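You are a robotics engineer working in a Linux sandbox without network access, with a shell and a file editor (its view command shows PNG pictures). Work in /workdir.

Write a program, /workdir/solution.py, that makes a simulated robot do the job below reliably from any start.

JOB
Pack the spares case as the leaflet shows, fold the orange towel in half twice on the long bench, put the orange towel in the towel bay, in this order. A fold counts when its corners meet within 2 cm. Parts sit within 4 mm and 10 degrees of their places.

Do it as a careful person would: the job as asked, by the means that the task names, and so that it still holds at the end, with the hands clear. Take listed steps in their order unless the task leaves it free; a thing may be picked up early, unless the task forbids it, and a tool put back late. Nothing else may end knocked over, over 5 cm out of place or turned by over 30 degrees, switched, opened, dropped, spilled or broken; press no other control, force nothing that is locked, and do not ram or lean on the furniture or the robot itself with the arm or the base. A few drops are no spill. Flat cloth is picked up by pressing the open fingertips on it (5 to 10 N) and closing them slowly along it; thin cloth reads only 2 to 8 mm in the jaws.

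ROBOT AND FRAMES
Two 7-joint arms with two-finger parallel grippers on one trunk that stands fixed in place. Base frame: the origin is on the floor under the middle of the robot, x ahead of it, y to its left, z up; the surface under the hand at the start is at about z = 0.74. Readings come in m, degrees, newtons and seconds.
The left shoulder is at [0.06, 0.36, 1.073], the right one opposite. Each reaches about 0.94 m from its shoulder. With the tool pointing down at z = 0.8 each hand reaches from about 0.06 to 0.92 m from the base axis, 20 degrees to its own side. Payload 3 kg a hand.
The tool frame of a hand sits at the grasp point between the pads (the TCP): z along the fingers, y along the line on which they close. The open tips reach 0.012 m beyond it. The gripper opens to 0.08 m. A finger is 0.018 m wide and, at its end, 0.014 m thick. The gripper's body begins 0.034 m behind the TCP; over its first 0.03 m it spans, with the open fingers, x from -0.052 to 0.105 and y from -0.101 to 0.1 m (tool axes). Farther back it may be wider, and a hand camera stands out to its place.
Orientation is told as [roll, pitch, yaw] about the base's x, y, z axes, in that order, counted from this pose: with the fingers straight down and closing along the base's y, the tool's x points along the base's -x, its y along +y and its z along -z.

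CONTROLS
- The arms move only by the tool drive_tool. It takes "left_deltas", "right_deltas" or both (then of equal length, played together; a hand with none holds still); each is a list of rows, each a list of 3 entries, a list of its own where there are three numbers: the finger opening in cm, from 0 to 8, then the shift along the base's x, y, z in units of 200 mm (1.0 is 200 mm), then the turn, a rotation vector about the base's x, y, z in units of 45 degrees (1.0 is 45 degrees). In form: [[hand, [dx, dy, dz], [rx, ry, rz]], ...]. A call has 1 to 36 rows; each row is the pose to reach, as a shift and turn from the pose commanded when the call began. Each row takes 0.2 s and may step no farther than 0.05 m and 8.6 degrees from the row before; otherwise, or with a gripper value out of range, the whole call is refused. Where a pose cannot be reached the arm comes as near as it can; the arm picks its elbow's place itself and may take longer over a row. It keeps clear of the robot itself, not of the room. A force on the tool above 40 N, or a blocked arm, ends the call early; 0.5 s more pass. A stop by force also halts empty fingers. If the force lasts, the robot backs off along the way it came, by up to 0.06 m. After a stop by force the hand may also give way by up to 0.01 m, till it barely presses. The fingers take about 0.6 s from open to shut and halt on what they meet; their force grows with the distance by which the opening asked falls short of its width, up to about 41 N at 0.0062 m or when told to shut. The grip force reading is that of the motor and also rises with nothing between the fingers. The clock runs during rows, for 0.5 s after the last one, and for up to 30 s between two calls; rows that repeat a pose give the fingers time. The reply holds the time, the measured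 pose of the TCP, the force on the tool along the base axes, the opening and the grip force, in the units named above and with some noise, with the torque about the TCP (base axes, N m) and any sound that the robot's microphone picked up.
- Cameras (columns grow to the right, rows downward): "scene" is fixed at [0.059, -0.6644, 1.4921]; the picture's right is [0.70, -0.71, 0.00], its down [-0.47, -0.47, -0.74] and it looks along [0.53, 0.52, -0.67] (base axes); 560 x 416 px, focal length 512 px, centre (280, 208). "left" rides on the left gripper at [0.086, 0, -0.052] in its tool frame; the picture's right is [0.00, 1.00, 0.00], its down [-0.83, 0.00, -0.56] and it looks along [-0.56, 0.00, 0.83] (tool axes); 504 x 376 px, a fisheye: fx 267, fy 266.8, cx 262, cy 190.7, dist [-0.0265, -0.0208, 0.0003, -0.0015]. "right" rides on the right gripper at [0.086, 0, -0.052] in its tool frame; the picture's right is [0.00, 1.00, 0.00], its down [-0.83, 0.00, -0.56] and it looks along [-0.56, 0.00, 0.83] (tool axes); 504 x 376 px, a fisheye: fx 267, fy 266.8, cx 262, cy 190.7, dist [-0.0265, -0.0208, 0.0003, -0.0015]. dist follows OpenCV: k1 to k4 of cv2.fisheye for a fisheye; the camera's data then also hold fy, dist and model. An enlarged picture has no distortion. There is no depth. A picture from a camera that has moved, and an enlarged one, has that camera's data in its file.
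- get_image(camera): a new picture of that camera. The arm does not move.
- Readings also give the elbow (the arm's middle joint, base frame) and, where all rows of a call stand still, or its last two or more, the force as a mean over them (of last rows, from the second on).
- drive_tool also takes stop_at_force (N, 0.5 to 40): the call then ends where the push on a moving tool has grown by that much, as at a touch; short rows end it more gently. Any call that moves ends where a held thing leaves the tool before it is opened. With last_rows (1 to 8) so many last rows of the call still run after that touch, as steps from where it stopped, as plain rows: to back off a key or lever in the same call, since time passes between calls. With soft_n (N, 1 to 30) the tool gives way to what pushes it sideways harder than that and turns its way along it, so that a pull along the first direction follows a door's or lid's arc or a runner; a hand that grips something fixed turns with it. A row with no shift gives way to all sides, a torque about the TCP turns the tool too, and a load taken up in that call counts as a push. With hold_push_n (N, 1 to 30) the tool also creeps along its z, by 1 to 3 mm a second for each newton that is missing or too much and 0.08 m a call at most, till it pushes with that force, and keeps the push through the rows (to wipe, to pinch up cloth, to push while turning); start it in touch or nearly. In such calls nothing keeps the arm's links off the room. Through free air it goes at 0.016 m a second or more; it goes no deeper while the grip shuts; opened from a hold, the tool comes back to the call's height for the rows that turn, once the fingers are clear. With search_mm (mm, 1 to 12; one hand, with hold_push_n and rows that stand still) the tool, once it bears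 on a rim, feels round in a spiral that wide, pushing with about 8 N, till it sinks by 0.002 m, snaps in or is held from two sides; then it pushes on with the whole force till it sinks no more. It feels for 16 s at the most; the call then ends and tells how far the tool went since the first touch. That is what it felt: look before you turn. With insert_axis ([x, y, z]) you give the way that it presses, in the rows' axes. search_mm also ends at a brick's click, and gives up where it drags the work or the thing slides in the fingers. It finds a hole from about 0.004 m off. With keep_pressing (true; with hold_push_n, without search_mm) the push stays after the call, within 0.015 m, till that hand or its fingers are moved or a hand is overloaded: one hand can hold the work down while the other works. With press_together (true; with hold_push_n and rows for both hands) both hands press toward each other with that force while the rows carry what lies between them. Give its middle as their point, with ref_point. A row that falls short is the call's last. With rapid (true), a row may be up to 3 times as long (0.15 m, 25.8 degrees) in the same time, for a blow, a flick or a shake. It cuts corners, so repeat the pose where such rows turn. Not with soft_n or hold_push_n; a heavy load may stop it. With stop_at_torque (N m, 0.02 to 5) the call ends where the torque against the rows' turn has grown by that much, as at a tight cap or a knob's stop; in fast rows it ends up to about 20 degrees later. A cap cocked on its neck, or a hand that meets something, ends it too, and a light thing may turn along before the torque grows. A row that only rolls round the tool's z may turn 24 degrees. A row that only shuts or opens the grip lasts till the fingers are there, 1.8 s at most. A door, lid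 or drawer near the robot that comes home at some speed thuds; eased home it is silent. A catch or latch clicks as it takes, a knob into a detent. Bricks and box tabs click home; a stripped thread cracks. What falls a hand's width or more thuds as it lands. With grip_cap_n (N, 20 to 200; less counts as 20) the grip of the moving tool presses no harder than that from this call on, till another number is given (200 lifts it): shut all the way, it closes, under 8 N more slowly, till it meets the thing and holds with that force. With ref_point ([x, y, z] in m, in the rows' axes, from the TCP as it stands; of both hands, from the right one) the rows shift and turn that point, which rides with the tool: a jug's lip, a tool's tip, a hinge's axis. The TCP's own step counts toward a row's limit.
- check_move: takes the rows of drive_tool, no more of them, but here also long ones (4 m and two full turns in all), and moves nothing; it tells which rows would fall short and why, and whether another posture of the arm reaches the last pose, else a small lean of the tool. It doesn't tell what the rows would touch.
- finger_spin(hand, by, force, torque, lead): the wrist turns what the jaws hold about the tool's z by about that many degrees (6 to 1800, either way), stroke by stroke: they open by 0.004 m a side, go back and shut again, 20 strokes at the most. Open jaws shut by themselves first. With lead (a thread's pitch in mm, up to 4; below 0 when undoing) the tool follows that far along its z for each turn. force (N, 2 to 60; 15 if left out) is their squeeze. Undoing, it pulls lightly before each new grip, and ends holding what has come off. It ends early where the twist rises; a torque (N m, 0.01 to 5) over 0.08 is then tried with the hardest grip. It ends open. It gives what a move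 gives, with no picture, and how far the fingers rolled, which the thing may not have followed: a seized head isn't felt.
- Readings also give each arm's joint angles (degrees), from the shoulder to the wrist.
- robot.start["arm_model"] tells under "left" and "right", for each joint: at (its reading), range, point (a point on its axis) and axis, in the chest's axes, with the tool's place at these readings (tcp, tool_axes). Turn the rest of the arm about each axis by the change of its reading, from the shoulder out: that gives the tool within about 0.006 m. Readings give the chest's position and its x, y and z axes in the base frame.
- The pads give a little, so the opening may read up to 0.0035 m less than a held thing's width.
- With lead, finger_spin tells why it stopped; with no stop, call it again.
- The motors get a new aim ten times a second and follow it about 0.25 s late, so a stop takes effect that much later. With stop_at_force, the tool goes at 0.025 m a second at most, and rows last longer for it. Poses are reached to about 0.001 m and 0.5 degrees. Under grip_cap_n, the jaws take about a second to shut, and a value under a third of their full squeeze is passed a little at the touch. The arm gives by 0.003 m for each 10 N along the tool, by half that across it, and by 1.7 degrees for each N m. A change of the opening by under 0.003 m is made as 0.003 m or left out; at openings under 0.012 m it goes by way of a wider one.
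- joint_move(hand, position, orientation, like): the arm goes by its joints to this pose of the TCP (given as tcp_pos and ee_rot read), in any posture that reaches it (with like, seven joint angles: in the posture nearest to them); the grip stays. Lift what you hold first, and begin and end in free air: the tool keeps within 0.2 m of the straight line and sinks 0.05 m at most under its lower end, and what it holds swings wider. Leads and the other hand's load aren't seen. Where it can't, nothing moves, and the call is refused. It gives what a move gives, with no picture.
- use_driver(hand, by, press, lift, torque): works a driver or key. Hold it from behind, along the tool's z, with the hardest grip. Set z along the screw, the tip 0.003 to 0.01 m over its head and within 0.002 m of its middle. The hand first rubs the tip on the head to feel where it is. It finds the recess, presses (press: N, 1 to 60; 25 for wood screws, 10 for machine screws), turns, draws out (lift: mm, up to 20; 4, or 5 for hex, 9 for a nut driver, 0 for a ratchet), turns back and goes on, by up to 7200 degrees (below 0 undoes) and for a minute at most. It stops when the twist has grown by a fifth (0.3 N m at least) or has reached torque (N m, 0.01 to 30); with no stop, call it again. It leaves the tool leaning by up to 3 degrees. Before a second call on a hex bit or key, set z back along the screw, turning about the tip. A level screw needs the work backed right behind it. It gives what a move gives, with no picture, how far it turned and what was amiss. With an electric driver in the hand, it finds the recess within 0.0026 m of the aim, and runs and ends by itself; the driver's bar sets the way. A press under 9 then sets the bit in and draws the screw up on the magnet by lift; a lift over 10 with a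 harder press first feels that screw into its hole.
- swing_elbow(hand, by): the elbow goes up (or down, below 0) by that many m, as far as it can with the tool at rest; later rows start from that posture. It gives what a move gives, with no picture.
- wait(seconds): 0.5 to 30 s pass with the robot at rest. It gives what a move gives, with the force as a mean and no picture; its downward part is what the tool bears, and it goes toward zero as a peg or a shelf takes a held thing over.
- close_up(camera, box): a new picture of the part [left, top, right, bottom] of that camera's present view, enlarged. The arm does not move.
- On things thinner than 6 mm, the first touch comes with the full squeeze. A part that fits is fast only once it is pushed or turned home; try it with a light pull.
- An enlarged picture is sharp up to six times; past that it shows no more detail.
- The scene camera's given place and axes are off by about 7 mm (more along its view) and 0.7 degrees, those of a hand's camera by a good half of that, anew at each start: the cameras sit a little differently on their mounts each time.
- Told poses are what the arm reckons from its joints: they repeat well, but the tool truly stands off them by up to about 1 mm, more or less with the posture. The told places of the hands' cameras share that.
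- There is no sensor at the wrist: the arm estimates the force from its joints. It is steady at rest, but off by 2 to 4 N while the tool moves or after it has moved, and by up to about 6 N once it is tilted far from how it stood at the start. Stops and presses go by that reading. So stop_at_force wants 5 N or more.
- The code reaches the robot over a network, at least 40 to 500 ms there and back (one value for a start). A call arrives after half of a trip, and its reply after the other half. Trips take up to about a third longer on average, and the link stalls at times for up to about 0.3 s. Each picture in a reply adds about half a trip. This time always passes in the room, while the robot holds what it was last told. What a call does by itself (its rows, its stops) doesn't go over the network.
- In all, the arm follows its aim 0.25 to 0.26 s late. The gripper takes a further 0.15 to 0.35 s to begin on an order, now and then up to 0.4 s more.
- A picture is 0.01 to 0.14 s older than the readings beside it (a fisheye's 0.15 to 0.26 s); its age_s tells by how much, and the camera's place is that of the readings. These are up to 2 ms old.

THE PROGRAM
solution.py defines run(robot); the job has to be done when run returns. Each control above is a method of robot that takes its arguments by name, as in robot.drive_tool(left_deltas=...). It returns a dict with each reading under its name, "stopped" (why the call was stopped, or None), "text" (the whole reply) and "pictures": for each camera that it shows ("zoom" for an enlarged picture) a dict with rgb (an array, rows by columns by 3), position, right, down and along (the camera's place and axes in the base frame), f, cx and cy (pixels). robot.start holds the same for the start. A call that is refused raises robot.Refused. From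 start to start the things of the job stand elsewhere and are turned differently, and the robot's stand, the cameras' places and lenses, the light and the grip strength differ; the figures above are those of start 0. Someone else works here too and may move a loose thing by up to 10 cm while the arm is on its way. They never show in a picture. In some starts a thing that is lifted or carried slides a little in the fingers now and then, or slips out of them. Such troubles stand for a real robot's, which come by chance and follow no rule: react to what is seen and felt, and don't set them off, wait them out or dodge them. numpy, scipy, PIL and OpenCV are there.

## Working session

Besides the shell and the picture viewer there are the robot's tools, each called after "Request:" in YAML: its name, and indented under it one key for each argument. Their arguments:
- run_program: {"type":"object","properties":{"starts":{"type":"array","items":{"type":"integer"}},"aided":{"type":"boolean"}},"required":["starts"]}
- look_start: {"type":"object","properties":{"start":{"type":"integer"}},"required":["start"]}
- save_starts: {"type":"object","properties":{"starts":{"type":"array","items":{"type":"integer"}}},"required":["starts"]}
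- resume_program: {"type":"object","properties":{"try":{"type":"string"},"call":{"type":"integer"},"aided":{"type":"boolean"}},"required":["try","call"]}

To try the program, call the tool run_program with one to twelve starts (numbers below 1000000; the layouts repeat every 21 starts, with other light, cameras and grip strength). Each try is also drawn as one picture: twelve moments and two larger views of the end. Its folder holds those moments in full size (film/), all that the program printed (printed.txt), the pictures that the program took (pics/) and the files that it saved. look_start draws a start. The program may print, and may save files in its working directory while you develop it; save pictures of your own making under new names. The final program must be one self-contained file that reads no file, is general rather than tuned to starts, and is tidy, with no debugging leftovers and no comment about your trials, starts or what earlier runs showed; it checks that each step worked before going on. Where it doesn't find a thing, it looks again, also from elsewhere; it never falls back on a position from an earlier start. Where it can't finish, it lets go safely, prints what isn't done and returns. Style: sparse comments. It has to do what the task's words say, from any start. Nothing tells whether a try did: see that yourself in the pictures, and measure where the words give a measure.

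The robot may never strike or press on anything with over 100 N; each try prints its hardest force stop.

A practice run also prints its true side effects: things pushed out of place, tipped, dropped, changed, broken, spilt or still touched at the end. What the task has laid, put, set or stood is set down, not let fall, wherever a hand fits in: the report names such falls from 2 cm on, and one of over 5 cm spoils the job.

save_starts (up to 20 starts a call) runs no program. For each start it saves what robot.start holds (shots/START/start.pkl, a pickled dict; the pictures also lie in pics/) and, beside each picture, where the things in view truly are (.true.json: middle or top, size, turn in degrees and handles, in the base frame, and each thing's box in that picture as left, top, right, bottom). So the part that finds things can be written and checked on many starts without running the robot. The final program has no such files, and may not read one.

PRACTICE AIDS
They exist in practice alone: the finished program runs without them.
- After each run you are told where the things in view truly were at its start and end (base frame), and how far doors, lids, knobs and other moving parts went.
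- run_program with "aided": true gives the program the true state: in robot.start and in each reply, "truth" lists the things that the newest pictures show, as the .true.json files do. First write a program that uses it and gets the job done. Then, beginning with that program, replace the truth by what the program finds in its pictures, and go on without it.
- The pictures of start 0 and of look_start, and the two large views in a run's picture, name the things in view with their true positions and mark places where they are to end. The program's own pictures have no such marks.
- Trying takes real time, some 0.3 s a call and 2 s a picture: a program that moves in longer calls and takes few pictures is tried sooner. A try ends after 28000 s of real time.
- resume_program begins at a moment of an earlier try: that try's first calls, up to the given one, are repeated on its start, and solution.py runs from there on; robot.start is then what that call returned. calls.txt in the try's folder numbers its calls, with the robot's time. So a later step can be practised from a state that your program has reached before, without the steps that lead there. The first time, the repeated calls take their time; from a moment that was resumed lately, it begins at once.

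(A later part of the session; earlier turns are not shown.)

```bash
cd /workdir; cat src/30_site.py src/60_cloth.py src/70_towel.py
```

```text
# ---------------------------------------------------------------- the bench and what stands on it

BENCH_HALF, BOARD_HALF, CASE_HALF, LEAFLET_HALF = (0.94, 0.389), (0.08, 0.155), (0.098, 0.176), (0.21, 0.095)
BOARD_TOP, FLOOR, FOAM, RIM = BENCH + 0.008, BENCH + 0.005, BENCH + 0.017, BENCH + 0.03
BAY = np.array([0, 0.082, FLOOR])


class Slab:
    """A rectangle on the bench; its own frame keeps the base frame's heights."""

    def __init__(self, centre, yaw, half):
        self.centre, self.yaw, self.half = at(centre, 0), yaw, np.array(half)
        self.axes = spin(yaw)

    def world(self, points):
        return np.asarray(points) @ self.axes.T + self.centre

    def local(self, points):
        return (points - self.centre) @ self.axes

    def distance(self, points):
        d = np.abs(self.local(points)[..., :2]) - self.half
        return norm(np.maximum(d, 0)) + np.minimum(d.max(-1), 0)

    def border(self, z, spacing=0.008):
        return self.world(rounded_box(*self.half, 0.002, spacing)[0] + z * UP)


class Site:
    """Where things are. The case's y points to its towel bay, the bench's and the leaflet's away from the robot."""

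    def __init__(self, bench, board, case, leaflet):
        self.bench, self.board, self.case, self.leaflet = bench, board, case, leaflet
        self.parts = {}

    def obstacles(self, without=None):
        divider = [[x, -0.009, RIM] for x in np.arange(-0.09, 0.1, 0.008)]
        points = [self.case.border(RIM), self.case.border(RIM - 0.012), self.case.world(divider)]
        if self.leaflet:
            points.append(self.leaflet.world([[x, -0.095 + 0.134 * t, BENCH + 0.265 * t]
                                              for x in np.linspace(-0.21, 0.21, 22) for t in np.linspace(0, 1, 16)]))
        return np.concatenate(points + [part.skin() for shape, part in self.parts.items() if shape is not without])

    def room(self, points):
        """The distance to the nearest thing that stands on the bench, or to its edge."""
        slabs = [slab.distance(points) for slab in (self.board, self.case, self.leaflet) if slab]
        return np.min(slabs + [-self.bench.distance(points)], axis=0)

    def spots(self, spacing=0.015):
        """A grid of free points on the bench in front of the robot."""
        grid = np.array([[x, y, BENCH] for x in np.arange(0.3, 0.85, spacing) for y in np.arange(-0.4, 0.3, spacing)])
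        return grid[self.room(grid) > 0.03]
# ---------------------------------------------------------------- seeing the towel

def blur(image, sigma):
    return cv2.GaussianBlur(np.float32(image), (0, 0), sigma)


class Corner:
    """A tip of the towel's outline: the directions and lengths of its two edges, and how like a real corner it is."""

    def __init__(self, point, ways, lengths, score):
        self.point, self.ways, self.lengths, self.score = point, ways, lengths, score
        self.inward = unit(ways[0] + ways[1])


class Cloth:
    """The towel from above: its outline, and its height over the bench from the parallax of its weave."""
    CELL, HALF, PITCH = 0.00125, 0.27, 0.002

    def __init__(self, views, middle):
        steps = np.arange(-self.HALF, self.HALF, self.CELL)
        self.origin = middle[:2] - self.HALF
        self.xy = np.dstack(np.meshgrid(middle[0] + steps, middle[1] + steps))
        votes, sights, bench, weaves = 0, 0, True, []
        for view in views:
            pixels = view.project(self.plane(0.004))
            seen, tone = view.sees(pixels), view.sample(view.tone(), pixels)
            warm = tone[seen & (tone[..., 0] > 0.05) & (tone[..., 1] < -0.03) & (tone[..., 1] > -0.6)]
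            if len(warm) < 1000:
                raise Trouble("the bench is not in sight")
            tone = view.tone() - np.median(warm[warm[:, 0] <= np.percentile(warm[:, 0], 60)], axis=0)
            orange = (tone[..., 0] > 0.15) & (tone[..., 1] < 0.05) & (tone[..., 1] > -0.75)
            wood = norm(tone[..., :2]) < 0.1
            plain = ndimage.binary_erosion(orange, iterations=3) | ndimage.binary_erosion(wood, iterations=5)
            grey = np.log(np.float32(view.rgb).mean(-1) + 5)
            weaves.append(np.tanh((blur(grey, 0.7) - blur(grey, 2.2)) / 0.015) * (plain & ~view.hidden))
            votes += seen * view.sample(np.float32(orange), pixels)
            sights += seen
            bench &= seen & (view.sample(np.float32(wood), pixels) > 0.5)
        mask = cv2.morphologyEx(np.uint8(votes > 0.6 * sights), cv2.MORPH_OPEN, np.ones((3, 3)))
        contours, _ = cv2.findContours(mask, cv2.RETR_EXTERNAL, cv2.CHAIN_APPROX_NONE)
        contour = max(contours, key=cv2.contourArea, default=None)
        self.area = 0 if contour is None else cv2.contourArea(contour) * self.CELL ** 2
        if self.area < 0.004:
            raise Trouble("the towel is not in sight")
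        self.mask = cv2.drawContours(np.zeros_like(mask), [contour], 0, 1, -1) > 0
        self.whole = not (ndimage.binary_dilation(self.mask, iterations=3) & ~ndimage.binary_erosion(sights > 0)).any()
        self.centre = at(self.xy[self.mask].mean(0), BENCH)
        self.outline = self.trace(self.origin + contour[:, 0] * self.CELL)
        self.height = self.relief(views, weaves, ndimage.binary_erosion(bench, iterations=16))
        self.corners = self.find_corners()

    def plane(self, height):
        return np.dstack([self.xy, np.full(self.xy.shape[:2], BENCH + height)])

    def trace(self, points):
        """Evenly spaced points, anticlockwise."""
        if cv2.contourArea(np.float32(points), True) < 0:
            points = points[::-1]
        points = ndimage.gaussian_filter1d(points, 1.2, axis=0, mode="wrap")
        run = np.r_[0, np.cumsum(norm(np.diff(points, axis=0)))]
        even = np.arange(0, run[-1], self.PITCH)
        return np.c_[np.interp(even, run, points[:, 0]), np.interp(even, run, points[:, 1]), np.full(len(even), BENCH)]

    def relief(self, views, weaves, wood):
        levels = np.arange(-0.008, 0.052, 0.0015)
        match = []
        for level in levels:
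            layers = [view.sample(weave, view.project(self.plane(level))) for view, weave in zip(views, weaves)]
            power = sum(layer ** 2 for layer in layers)
            agreement = blur(sum(layers) ** 2 - power, 3.2) / (blur(power, 3.2) + 0.05)
            match.append(agreement + 0.7 * blur(agreement, 8))
        match = np.array(match)
        fine = np.arange(levels[0], 0.008, 0.0002)
        on_wood = ndimage.map_coordinates(match[:, wood].sum(1), [(fine - levels[0]) / 0.0015])
        return ndimage.median_filter(levels[match.argmax(0)], 5) - fine[on_wood.argmax()]

    def read(self, grid, points):
        cells = np.rint((np.asarray(points)[..., :2] - self.origin) / self.CELL).astype(int).clip(0, len(grid) - 1)
        return grid[cells[..., 1], cells[..., 0]]

    def find_corners(self):
        line = self.outline
        ahead, behind = (unit(np.roll(line, -k, axis=0) - line) for k in (11, -11))
        tip = np.where(np.cross(ahead, behind)[:, 2] > 0, angle(ahead, behind), 180)
        corners = []
        for i in np.nonzero((tip < 128) & (tip == ndimage.minimum_filter1d(tip, 17, mode="wrap")))[0]:
            sides = [line[(i + sign * np.arange(140)) % len(line)] for sign in (1, -1)]
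            ways = [unit(side[13:20].mean(0) - side[3:8].mean(0)) for side in sides]
            point = line[i] - 0.001 * unit(ways[0] + ways[1])
            lengths, rough = [], 0
            for side, way, sign in zip(sides, ways, (1, -1)):
                along = unit(side[8:] - side[:-8])
                bent = angle(along[2:], unit(side[10:] - point)) > 28
                lengths.append(norm(side[(bent.argmax() if bent.any() else 130) + 6] - point))
                rough += np.abs((side[2:20] - point) @ np.cross(UP, way)).mean()
            patch = [point + a * ways[0] + b * ways[1] for a in (0.01, 0.02, 0.03) for b in (0.01, 0.02, 0.03)]
            thick = max(np.median(self.read(self.height, patch)) - 0.007, 0)
            score = np.exp(-((angle(*ways) - 90) / 20) ** 2 - (rough / 0.006) ** 2) / (1 + (thick / 0.005) ** 2)
            corners.append(Corner(point, ways, lengths, score))
        return corners

    def quad(self):
        """Corners of the four straight sides that fit the outline, and how far the outline strays from them."""
        line = self.outline[:, :2]
        box = cv2.boxPoints(cv2.minAreaRect(np.float32(line))).astype(float)
        sides = []
        for a, b in zip(box, np.roll(box, -1, axis=0)):
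            along = unit(b - a)
            run, off = (line - a) @ along / norm(b - a), np.abs((line - a) @ [-along[1], along[0]])
            near = line[(run > 0.1) & (run < 0.9) & (off < 0.03)]
            if len(near) < 10:
                return np.c_[box, np.full(4, BENCH)], 1.0
            vx, vy, x, y = cv2.fitLine(np.float32(near), cv2.DIST_L1, 0, 1e-4, 1e-3).ravel()
            sides.append([-vy, vx, vx * y - vy * x])
        sides = np.array(sides, float)
        corners = np.array([np.linalg.lstsq(sides[[i - 1, i], :2], sides[[i - 1, i], 2])[0] for i in range(4)])
        stray = max(norm(line - corners[:, None]).min(1).max(), np.abs(line @ sides[:, :2].T - sides[:, 2]).min(1).max())
        return np.c_[corners, np.full(4, BENCH)], stray
# ---------------------------------------------------------------- handling the towel

class Towel:
    """Spreads the towel, folds it by lifting it along each fold line, and stows it."""
    SIDE, INSET, LAYER = 0.275, 0.017, 0.006

    def __init__(self, rig, site, place):
        self.rig, self.site, self.place = rig, site, place
        self.obstacles = site.obstacles()
        self.missed = []

    def look(self, reach=0.24):
        rig = self.rig
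        rig.park("left")
        for _ in range(3):
            yaw, views = heading(self.place - SHOULDER["right"]), []
            for back, side in ((0.13, -0.07), (0.13, 0.07), (0.03, 0)):
                eye = at(self.place, BENCH + 0.13 + 1.1 * reach) + spin(yaw) @ [-back, side, 0]
                R = tool(yaw, 28 - 120 * back + 4)
                rig.go({"right": [rig.over("right"), (eye - R @ LENS, R)]}, grip=0.08, rest=2)
                views.append(rig.look("right", at(self.place, BENCH), reach))
            cloth = Cloth(views, self.place)
            self.place = cloth.centre
            if cloth.whole:
                break
            reach = 0.27
        return cloth

    def cost(self, hand, p, R, opening):
        """For stacks of poses: the strain, or more than 1 where the hand would touch something."""
        gap = hand_gaps(p, R, opening, self.obstacles).min(1)
        return np.maximum(strain(hand, p, R), 1 + (0.006 - gap) / 0.02)

    def pinch_pose(self, hand, spot, yaws, width, pitches=(0, -8, 8, 16)):
        """The easiest way to set a hand on a spot, with its cost."""
        options = list(itertools.product(yaws, pitches))
        R = np.array([tool(*option) for option in options])
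        p = at(spot, BENCH + self.LAYER) - TIP * R[..., 2]
        cost = self.cost(hand, p, R, width)
        best = np.argmin(np.maximum(cost, 0.5) + [0.006 * abs(pitch - pitches[0]) for _, pitch in options])
        return (p[best], R[best]), cost[best]

    def pinch_poses(self, holds, width):
        """Poses for two hands at (spot, direction to the other hand), and whether the hands swap them; or None."""
        plans = []
        pitches = (0, -8, 8, 16) if norm(holds[0][0] - holds[1][0]) > 0.15 else (-8, -15)
        for swap in (1, -1):
            found = {hand: self.pinch_pose(hand, spot, [heading(way)], width, pitches)
                     for hand, (spot, way) in zip(SIDE, holds[::swap])}
            poses = {hand: pose for hand, (pose, _) in found.items()}
            crossed = heading(poses["left"][0] - poses["right"][0]) < 0
            cost = max([cost for _, cost in found.values()] + [0.85 - arms_apart(*poses.values()) / 0.1, crossed * 0.8])
            plans.append((cost, swap, poses))
        cost, swap, poses = min(plans, key=lambda plan: plan[0])
        return (poses, swap) if cost < 0.9 else None

    def pinch(self, poses, width, thickness, press=7, least=0.002):
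        """Press the fingertips on the cloth, close them along it and lift; whether every hand holds enough of it."""
        rig = self.rig
        rig.park(*[hand for hand in SIDE if hand not in poses])
        rig.go({hand: [rig.over(hand), (at(p, SAFE), R), (p + (thickness + 0.015) * UP, R)]
                for hand, (p, R) in poses.items()}, grip=width)
        for hand, (p, R) in poses.items():
            for _ in range(3):
                rig.move(hand, (p - 0.01 * UP, R), stop_at_force=6, pace=0.3)
                if rig.pose(hand)[0][2] < p[2] + thickness:
                    break
            rig.set_grip([hand], [width] * 3 + list(np.arange(width, 0, -0.005)) + [0] * 3, hold_push_n=press)
        rig.go({hand: [(rig.pose(hand)[0] + 0.025 * UP, R)] for hand, (_, R) in poses.items()}, rest=2)
        empty = [hand for hand in poses if rig.opening(hand) < least]
        if empty:
            self.missed += [poses[hand][0] for hand in empty]
            rig.move_both({hand: [(p + thickness * UP, R)] for hand, (p, R) in poses.items()})
            self.release(poses, width)
        return not empty

    def release(self, hands, width):
        rig = self.rig
        rig.set_grip(hands, list(np.linspace(0.012, width, 4)) + [width] * 2)
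        rig.move_both({hand: [rig.over(hand)] for hand in hands})

    def hold_poses(self, middle, line, span):
        """Both hands on a line with their cameras outward."""
        poses = {}
        for hand, side in SIDE.items():
            p, R = middle + side * span / 2 * bearing(line), tool(line + 90 + 90 * side, -10 * (span < 0.15))
            poses[hand] = p, eased(hand, p, R)
        return poses

    def choose_lay(self, lines, sense, span, width, length, run):
        """Where the hands end and how their line is turned, to lay a cloth of this size with the most room."""
        spots, options = self.site.spots(), []
        shape = np.array([[x, y, 0] for x in np.linspace(-length - run, 0.025, 7) for y in np.linspace(-0.5, 0.5, 7) * width])
        slack = np.clip(-shape[:, 0] - length, 0, None) * 0.6
        for line in lines:
            way = line - 90 * sense
            room = (self.site.room(spots[:, None] + shape @ spin(way).T) + slack).min(1)
            load = np.max([strain(hand, at([0, 0], rise) + spots + side * span / 2 * bearing(line) - back * bearing(way),
                                  np.tile(tool(line + 90 + 90 * side), (len(spots), 1, 1))) - ease
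                           for hand, side in SIDE.items()
                           for back, rise, ease in ((0, 0.02, 0), (length + run, length, 0.5))], axis=0)
            score = np.minimum(room, 0.045) - 0.06 * np.maximum(load - 0.4, 0) - 0.01 * norm(spots[:, :2] - [0.55, 0])
            options += [(score[i], spots[i], line) for i in np.argsort(-score)[:8]]
        options.sort(key=lambda option: -option[0])
        for _, spot, line in options:
            poses = self.hold_poses(at(spot, BENCH + 0.022), line, span)
            if all(self.cost(hand, p[None], R[None], 0.04)[0] < 1 for hand, (p, R) in poses.items()):
                return spot, line
        return options[0][1:]

    def lay(self, end, line, sense, span, drop, low, stretch=None):
        """Lift the cloth between both hands and draw it out on the bench, sideways to their line."""
        rig = self.rig
        left, right = (rig.pose(hand)[0] for hand in SIDE)
        middle, line0, span0 = (left + right) / 2, heading(left - right), norm(left - right)
        way, top = bearing(line - 90 * sense), BENCH + drop + 0.045

        def through(stops, **options):
            poses = [self.hold_poses(*stop) for stop in stops]
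            return rig.move_both({hand: [pose[hand] for pose in poses] for hand in SIDE}, **options)

        start, sweep = at(end - (drop + 0.05) * way, top), wrap(line - 90) - wrap(line0 - 90)
        lifted = at(middle, BENCH + 0.65 * drop + 0.045)
        stops = [(lifted, line0, span0)] + [(at(lifted + t * (start - lifted), top), line0 + t * sweep, span0)
                                            for t in np.linspace(0.2, 1, 5)]
        stopped = through(stops, rest=2)
        if not stopped and span > span0 + 0.004:
            through([(start, line, max(span - 0.015, span0)), (start, line, span)], stop_at_force=9, pace=0.4)
            span = norm(rig.pose("left")[0] - rig.pose("right")[0])
        held = all(rig.opening(hand) > 0.002 for hand in SIDE)
        stopped = through([(at(end - back * way, BENCH + height), line, span) for back, height in (
            (drop + 0.05, drop + 0.02), (drop, 0.72 * drop + 0.025), (0.68 * drop, 0.58 * drop + 0.025),
            (-0.012, low + 0.02), (0, low))], rest=2) or stopped
        if rig.pose("left")[0][2] > BENCH + low + 0.02:
            for hand in SIDE:
                rig.move(hand, (at(rig.pose(hand)[0], BENCH + 0.06), rig.pose(hand)[1]))
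        self.release(SIDE, 0.045)
        self.place = end - drop / 2 * way
        return held and not stopped

    # Spreading

    def edge_holds(self, cloth):
        """Pairs of spots on one edge of the towel, most promising first, with the length of cloth between them."""
        def hold(corner, k):
            return corner.point + self.INSET * corner.ways[k] + 0.03 * corner.ways[1 - k], corner.ways[k]

        plans = []
        for a, b in itertools.permutations([corner for corner in cloth.corners if corner.score > 0.12], 2):
            chord = b.point - a.point
            if 0.13 < norm(chord) < self.SIDE + 0.025:
                skew = max(angle(a.ways[0], chord), angle(b.ways[1], -chord))
                promise = np.sqrt(a.score * b.score) * (0.6 + norm(chord) / self.SIDE) / (1 + (skew / 50) ** 2)
                plans.append((promise, [hold(a, 0), hold(b, 1)], self.SIDE - 2 * self.INSET - 0.006))
        for corner, k in itertools.product(cloth.corners, (0, 1)):
            length = min(corner.lengths[k], self.SIDE)
            if length > 0.135:
                end = corner.point + (length - 0.02) * corner.ways[k]
                end = cloth.outline[norm(cloth.outline - end).argmin()]
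                along = unit(end - corner.point)
                spot = end + 0.03 * np.cross(UP, along) * (1 - 2 * k)
                holds = [hold(corner, k), (spot, -along)][::1 - 2 * k]
                plans.append((corner.score * length / self.SIDE, holds, 0))
        return sorted(plans, key=lambda plan: -plan[0] * 0.5 ** sum(self.misses(spot) for spot, _ in plan[1]))

    def misses(self, spot):
        return sum(norm((spot - other)[:2]) < 0.015 for other in self.missed)

    def spread_by_edge(self, cloth):
        for promise, holds, span in self.edge_holds(cloth):
            plan = promise > 0.12 and self.pinch_poses(holds, 0.04)
            if plan:
                poses, swap = plan
                if self.pinch(poses, 0.04, max(cloth.read(cloth.height, [spot for spot, _ in holds]).max(), 0) + 0.002):
                    span = max(span, norm(holds[0][0] - holds[1][0]))
                    across = self.site.bench.yaw + 180
                    end, line = self.choose_lay(across + np.array([0, -12, 12]), -swap, span, self.SIDE, 0.25, 0.04)
                    self.lay(end, line, -swap, span, 0.245, 0.022)
                return True
        return False

    def spread_by_tip(self, cloth):
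        """Hang the towel from one point and draw it out, which bares the corner farthest from there."""
        rig, options = self.rig, []
        tips = [(corner.score, corner.point, corner.inward) for corner in cloth.corners]
        tips += [(0, point, unit(cloth.centre - point)) for point in cloth.outline[::25]]
        for (score, point, inward), hand in itertools.product(tips, SIDE):
            spot = point + 0.04 * inward
            pose, cost = self.pinch_pose(hand, spot, heading(inward) + np.array([90, -90]), 0.045)
            worth = score + 3 * norm(point - cloth.centre) - max(cost, 0.5) - 5 * (cost > 0.9) - 0.4 * self.misses(spot)
            options.append((worth, hand, pose, inward))
        worth, hand, pose, inward = max(options, key=lambda option: option[0])
        if worth < -3:
            raise Trouble("the towel lies out of reach")
        if self.pinch({hand: pose}, 0.045, max(cloth.read(cloth.height, pose[0]), 0) + 0.012):
            end, line = self.choose_lay([self.site.bench.yaw + 180], -1, 0, 0.24, 0.35, 0.02)
            way, yaw = bearing(line + 90), min(line, line - 180, key=lambda yaw: abs(wrap(yaw + 45 * SIDE[hand])))
            stops = [at(end - back * way, BENCH + height) for back, height in
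                     ((0.2, 0.39), (0.35, 0.38), (0.29, 0.28), (0.14, 0.12), (-0.02, 0.045), (0, 0.024))]
            rig.move(hand, rig.over(hand), *[(p, eased(hand, p, tool(yaw))) for p in stops], rest=2)
            self.release([hand], 0.045)
            self.place = end - 0.17 * way

    def spread(self):
        """Returns the corners of the towel once it lies flat and in the clear."""
        for _ in range(16):
            cloth = self.look()
            corners, stray = cloth.quad()
            sides = norm(corners - np.roll(corners, 1, axis=0))
            if stray < 0.014 and sides.min() > 0.93 * self.SIDE and np.percentile(cloth.height[cloth.mask], 92) < 0.013:
                return corners
            if not self.spread_by_edge(cloth):
                self.spread_by_tip(cloth)
        raise Trouble("the towel does not come to lie flat")

    # Folding

    def fold(self, corners, layers, lines):
        """Pinch the fold line at both ends, lift, and lay the doubled cloth down; whether that went as planned."""
        thickness, width = self.LAYER * layers, 0.03 + 0.01 * layers
        middles = (corners + np.roll(corners, -1, axis=0)) / 2
        pairs = sorted([middles[::2], middles[1::2]], key=lambda pair: norm(pair[0] - pair[1]))
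        if layers == 1:
            pairs.sort(key=lambda pair: abs(pair[0, 0] - pair[1, 0]))
        for a, b in pairs[:3 - layers]:
            if a[1] < b[1]:
                a, b = b, a
            along, span = unit(b - a), norm(b - a) - 2 * self.INSET
            end, line, sense = max(((*self.choose_lay(lines, sense, span, norm(b - a), 0.14, 0.04), sense) for sense in (1, -1)),
                                   key=lambda lay: self.site.room(lay[0] - 0.07 * bearing(lay[1] - 90 * lay[2])))
            shift = -sense * SHEAR[layers] * np.cross(UP, along)
            plan = self.pinch_poses([(a + shift + self.INSET * along, along), (b + shift - self.INSET * along, -along)], width)
            if plan and plan[1] == 1:
                return (self.pinch(plan[0], width, thickness, 5 + 2 * layers)
                        and self.lay(end, line, sense, span, 0.135, 0.028 + 0.007 * layers))
        return False


SHEAR = {1: 0.005, 2: 0.007}
```

```bash
cd /workdir; cat exp_cloth.py exp_t7.py devtail.py build.py dv.py tmp/show.py tmp/lg.sh
```

```text
def true_site(robot):
    for c in ('scene','left','right'): robot.get_image(camera=c)
    T=robot.T; S=lambda n,half,k='centre': Slab(T[n][k],T[n]['yaw'],half) if n in T else None
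    return Site(S('long bench',BENCH_HALF,'top'),S('spares board',BOARD_HALF),S('yellow spares case',CASE_HALF),S('spares leaflet',LEAFLET_HALF))
def corners(tag=''):
    t=SPY[0].T['orange towel']; C=np.array(t['own_corners']); D=norm(C[:,None,:2]-C[:,:2])
    log(tag,C.tolist(),'xy',np.sort(D[np.triu_indices(4,1)]),t['lies_open']); return C
def traced(cls,*names):
    for name in names:
        def wrapit(f,name=name):
            def g(*a,**k):
                r=f(*a,**k)
                if name=='look': corners('look'); q,s=r.quad(); log('  quad',norm(q-np.roll(q,1,0)),round(s,4),round(r.area,4),np.percentile(r.height[r.mask],[8,50,92]),[round(c.score,2) for c in r.corners])
                elif name=='pinch': log(name,{h:np.round(p,3).tolist() for h,(p,R) in a[1].items()},r,[a[0].rig.opening(h) for h in a[1]])
                elif name=='lay': log(name,a[1:],r)
                else: log(name,r)
                return r
            return g
        setattr(cls,name,wrapit(getattr(cls,name)))
traced(Towel,'look','pinch','lay','spread_by_edge','spread_by_tip','fold')
exec(open('/workdir/exp_cloth.py').read())
def run(robot):
    robot=spy(robot); rig=Rig(robot); rig.park('left','right'); site=true_site(robot)
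    tw=Towel(rig,site,np.array(robot.T['orange towel']['centre']))
    try:
      for cycle in range(2):
        q=tw.spread()
        tw.fold(q,1,np.array([45,135])); c=tw.look(.2); q,s=c.quad()
        tw.fold(q,2,np.array([90,70,110])); c=tw.look(.16)
    except Exception:
        import traceback; log(traceback.format_exc())
    log(time.time()-T0)
import pickle, time, sys
class Spy:
    """dev: logs calls, keeps truth, pickles views"""
    def __init__(s,r):
        s.r=r; s.start=r.start; s.Refused=r.Refused; s.T={}; s.n=0; s.upd(r.start)
        if not all(h in (r.start.get('pictures') or {}) for h in SIDE):
            got=[s.upd(r.get_image(camera=h)) for h in SIDE]; s.n=3; s.start={**r.wait(seconds=.5),'pictures':{**got[0]['pictures'],**got[1]['pictures']}}
    def upd(s,r):
        for t in r.get('truth') or []: s.T[t['name']]=t
        return r
    def __getattr__(s,name):
        def f(**kw):
            r=s.upd(getattr(s.r,name)(**kw)); s.n+=1
            if name=='drive_tool':
                o={k:v for k,v in kw.items() if 'deltas' not in k}
                print(s.n,r['time_s'],[(h[0],len(kw[h+'_deltas']),r[h+'_tcp_pos'],r[h+'_ee_rot'],r[h+'_wrist_force'],r[h+'_opening'],r[h+'_grip_force'],r[h+'_joint angles']) for h in SIDE if h+'_deltas' in kw],o,r['stopped'] or '',[l for l in r['text'].split('\n') if 'sound' in l or 'short' in l or 'heard' in l] or '',file=CALLS,flush=True)
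            return r
        return f
CALLS=open('drive.txt','w'); LOG=open('log.txt','w'); VIEWS=open('views.pkl','wb'); SPY=[None]; T0=time.time()
def log(*a):
    with np.printoptions(precision=4,suppress=True,linewidth=200): print('[%d]'%SPY[0].n,*a,file=LOG,flush=True)
def spy(robot):
    SPY[0]=Spy(robot); return SPY[0]
_look=Rig.look
def _look2(self,hand,centre=None,radius=None,*a,**k):
    v=_look(self,hand,centre,radius,*a,**k); d=dict(v.data); d['rgb']=cv2.imencode('.jpg',v.rgb,[1,97,cv2.IMWRITE_JPEG_SAMPLING_FACTOR,cv2.IMWRITE_JPEG_SAMPLING_FACTOR_444])[1]
    v.n=SPY[0].n
    pickle.dump(dict(n=v.n,data=d,hand=hand,tool=v.tool,opening=v.opening,mount=self.mount[hand].copy(),centre=centre,radius=radius,truth=dict(SPY[0].T),by=sys._getframe(1).f_code.co_name),VIEWS); VIEWS.flush()
    return v
Rig.look=_look2
import sys,glob
def build(tail=None,out='/workdir/solution.py'):
    s='\n\n'.join(open(f).read().strip('\n')+'\n' for f in sorted(glob.glob('/workdir/src/*.py')))
    open('/workdir/sol.py','w').write(s)
    if tail: s+='\n\n'+open('/workdir/devtail.py').read()+'\n\n'+open(tail).read()
    open(out,'w').write(s)
if __name__=='__main__':
    if len(sys.argv)>1 and sys.argv[1]=='lib': build(None,'/dev/null')
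    else: build(sys.argv[1] if len(sys.argv)>1 else None)
import pickle, glob, cv2, numpy as np
from mont import mont
import sol
def views(run):
    run=glob.glob('/workdir/runs/'+run+'*')[0] if not run.startswith('/') else run
    out=[]; f=open(run+'/views.pkl','rb')
    while True:
        try: r=pickle.load(f)
        except EOFError: break
        d=r['data']; d['rgb']=cv2.imdecode(d['rgb'],1); v=sol.View(d,r['mount'])
        v.hand,v.tool,v.opening,v.n,v.truth,v.by,v.aim,v.radius=r['hand'],r['tool'],r['opening'],r['n'],r['truth'],r['by'],r['centre'],r['radius']
        out.append(v)
    return out
def bgr(v): return np.ascontiguousarray(v.rgb[:,:,::-1])
def shape_of(name): return [s for s in sol.SHAPES if name.endswith(s.name)][0]
def overlay(part,v,size=200,half=None,draw=True):
    d=sol.norm(v.eye-part.centre); half=half or max(part.shape.height/2,part.shape.radius)*1.25+.004; h=v.focal[0]*half/d
    u=v.project(part.centre); k=size/2/h
    im=cv2.warpAffine(bgr(v),np.array([[k,0,size/2-k*u[0]],[0,k,size/2-k*u[1]]]),(size,size),flags=cv2.INTER_CUBIC)
    if draw:
      P,_=part.shape.outline(part.local(v.eye))
      for q in (v.project(part.world(P))-u)*k+size/2: cv2.circle(im,(int(q[0]*16),int(q[1]*16)),10,(0,255,0) if part.shape.key!='green' else (0,0,255),-1,cv2.LINE_AA,4)
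    return im
def calibrated(s,run='010'):
    V=views(f'/workdir/runs/{run}_start{s}')
    for h,ks in (('left',(2,4,6)),('right',(3,5,7))):
        m,_=sol.fit_mount([V[k] for k in ks])
        for v in V:
            if v.hand==h: v.remount(m); sol.hide_hand(v); v.mount=m
    return V
def topview(v,P=None,half=.24,size=300,marks=True):
    P=v.aim if P is None else P; g=np.linspace(half,-half,size); X,Y=np.meshgrid(P[0]+g,P[1]+g,indexing='ij')
    im=np.ascontiguousarray(v.sample(bgr(v),v.project(np.dstack([X,Y,0*X+.746]))))
    if marks and 'orange towel' in v.truth:
        for k,c in enumerate(v.truth['orange towel']['own_corners']):
            q=v.eye+(c-v.eye)*(v.eye[2]-.746)/(v.eye[2]-c[2]); cv2.circle(im,(int((P[1]+half-q[1])/2/half*size),int((P[0]+half-q[0])/2/half*size)),3,(0,255,0) if c[2]<.746 else (255,0,0),1)
    return im
def clothpic(c,v,size=400,half=.24):
    im=topview(v,c.centre,half,size); P=c.centre
    px=lambda q: (int((P[1]+half-q[1])/2/half*size),int((P[0]+half-q[0])/2/half*size))
    g=np.linspace(half,-half,size); X,Y=np.meshgrid(P[0]+g,P[1]+g,indexing='ij'); W=np.dstack([X,Y])
    H=cv2.applyColorMap(np.uint8((c.read(c.height,W)/.03).clip(0,1)*255),cv2.COLORMAP_JET)*c.read(c.mask,W)[...,None]
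    for k in c.corners:
        for w,l in zip(k.ways,k.lengths): cv2.line(H,px(k.point),px(k.point+w*l),(255,255,255) if k.score>.3 else (110,110,110),1)
        cv2.putText(H,'%.2f'%k.score,px(k.point-.02*k.inward+[0,.02,0]),0,.4,(255,255,255),1)
    cv2.putText(H,'%.4f %s'%(c.area,c.whole),(3,12),0,.4,(255,255,255),1)
    return np.hstack([im,H])
def cloths(run,by='look'):
    V=[v for v in views(run) if v.by==by]
    for v in V: sol.hide_hand(v)
    return [(sol.Cloth(V[i:i+3],V[i].aim),V[i+2]) for i in range(0,len(V)-2,3)]
import sys; sys.path.insert(0,'/workdir')
from dv import *
run=glob.glob('/workdir/runs/'+sys.argv[1]+'*')[0]; n=int(sys.argv[2]) if len(sys.argv)>2 else 300
ims=[]
for c,v in cloths(run): p=clothpic(c,v,n,.18); ims+=[p[:,:n],p[:,n:]]
ims+=[cv2.resize(bgr(v) if v.shape[0]>400 else bgr(v)[:,64:440],(n,n)) for v in views(run) if v.by not in ('top','look')]
mont(ims,'/workdir/tmp/m.png',6,1)
#!/bin/bash
for r in "$@"; do for d in /workdir/runs/$r*; do echo "== $d"; sed -E 's/np.float(64|32)//g; s/array//g; s/([0-9]\.[0-9]{4})[0-9]+/\1/g; s/ +/ /g; s/0\./\./g; s/, /,/g' $d/log.txt | cut -c1-${W:-200}; grep "out of reach" $d/drive.txt | sed -E 's/^([0-9]+).*(left|right) hand out of reach, approached as far as the arm can/\1 \2/' | cut -c1-120; done; done
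```

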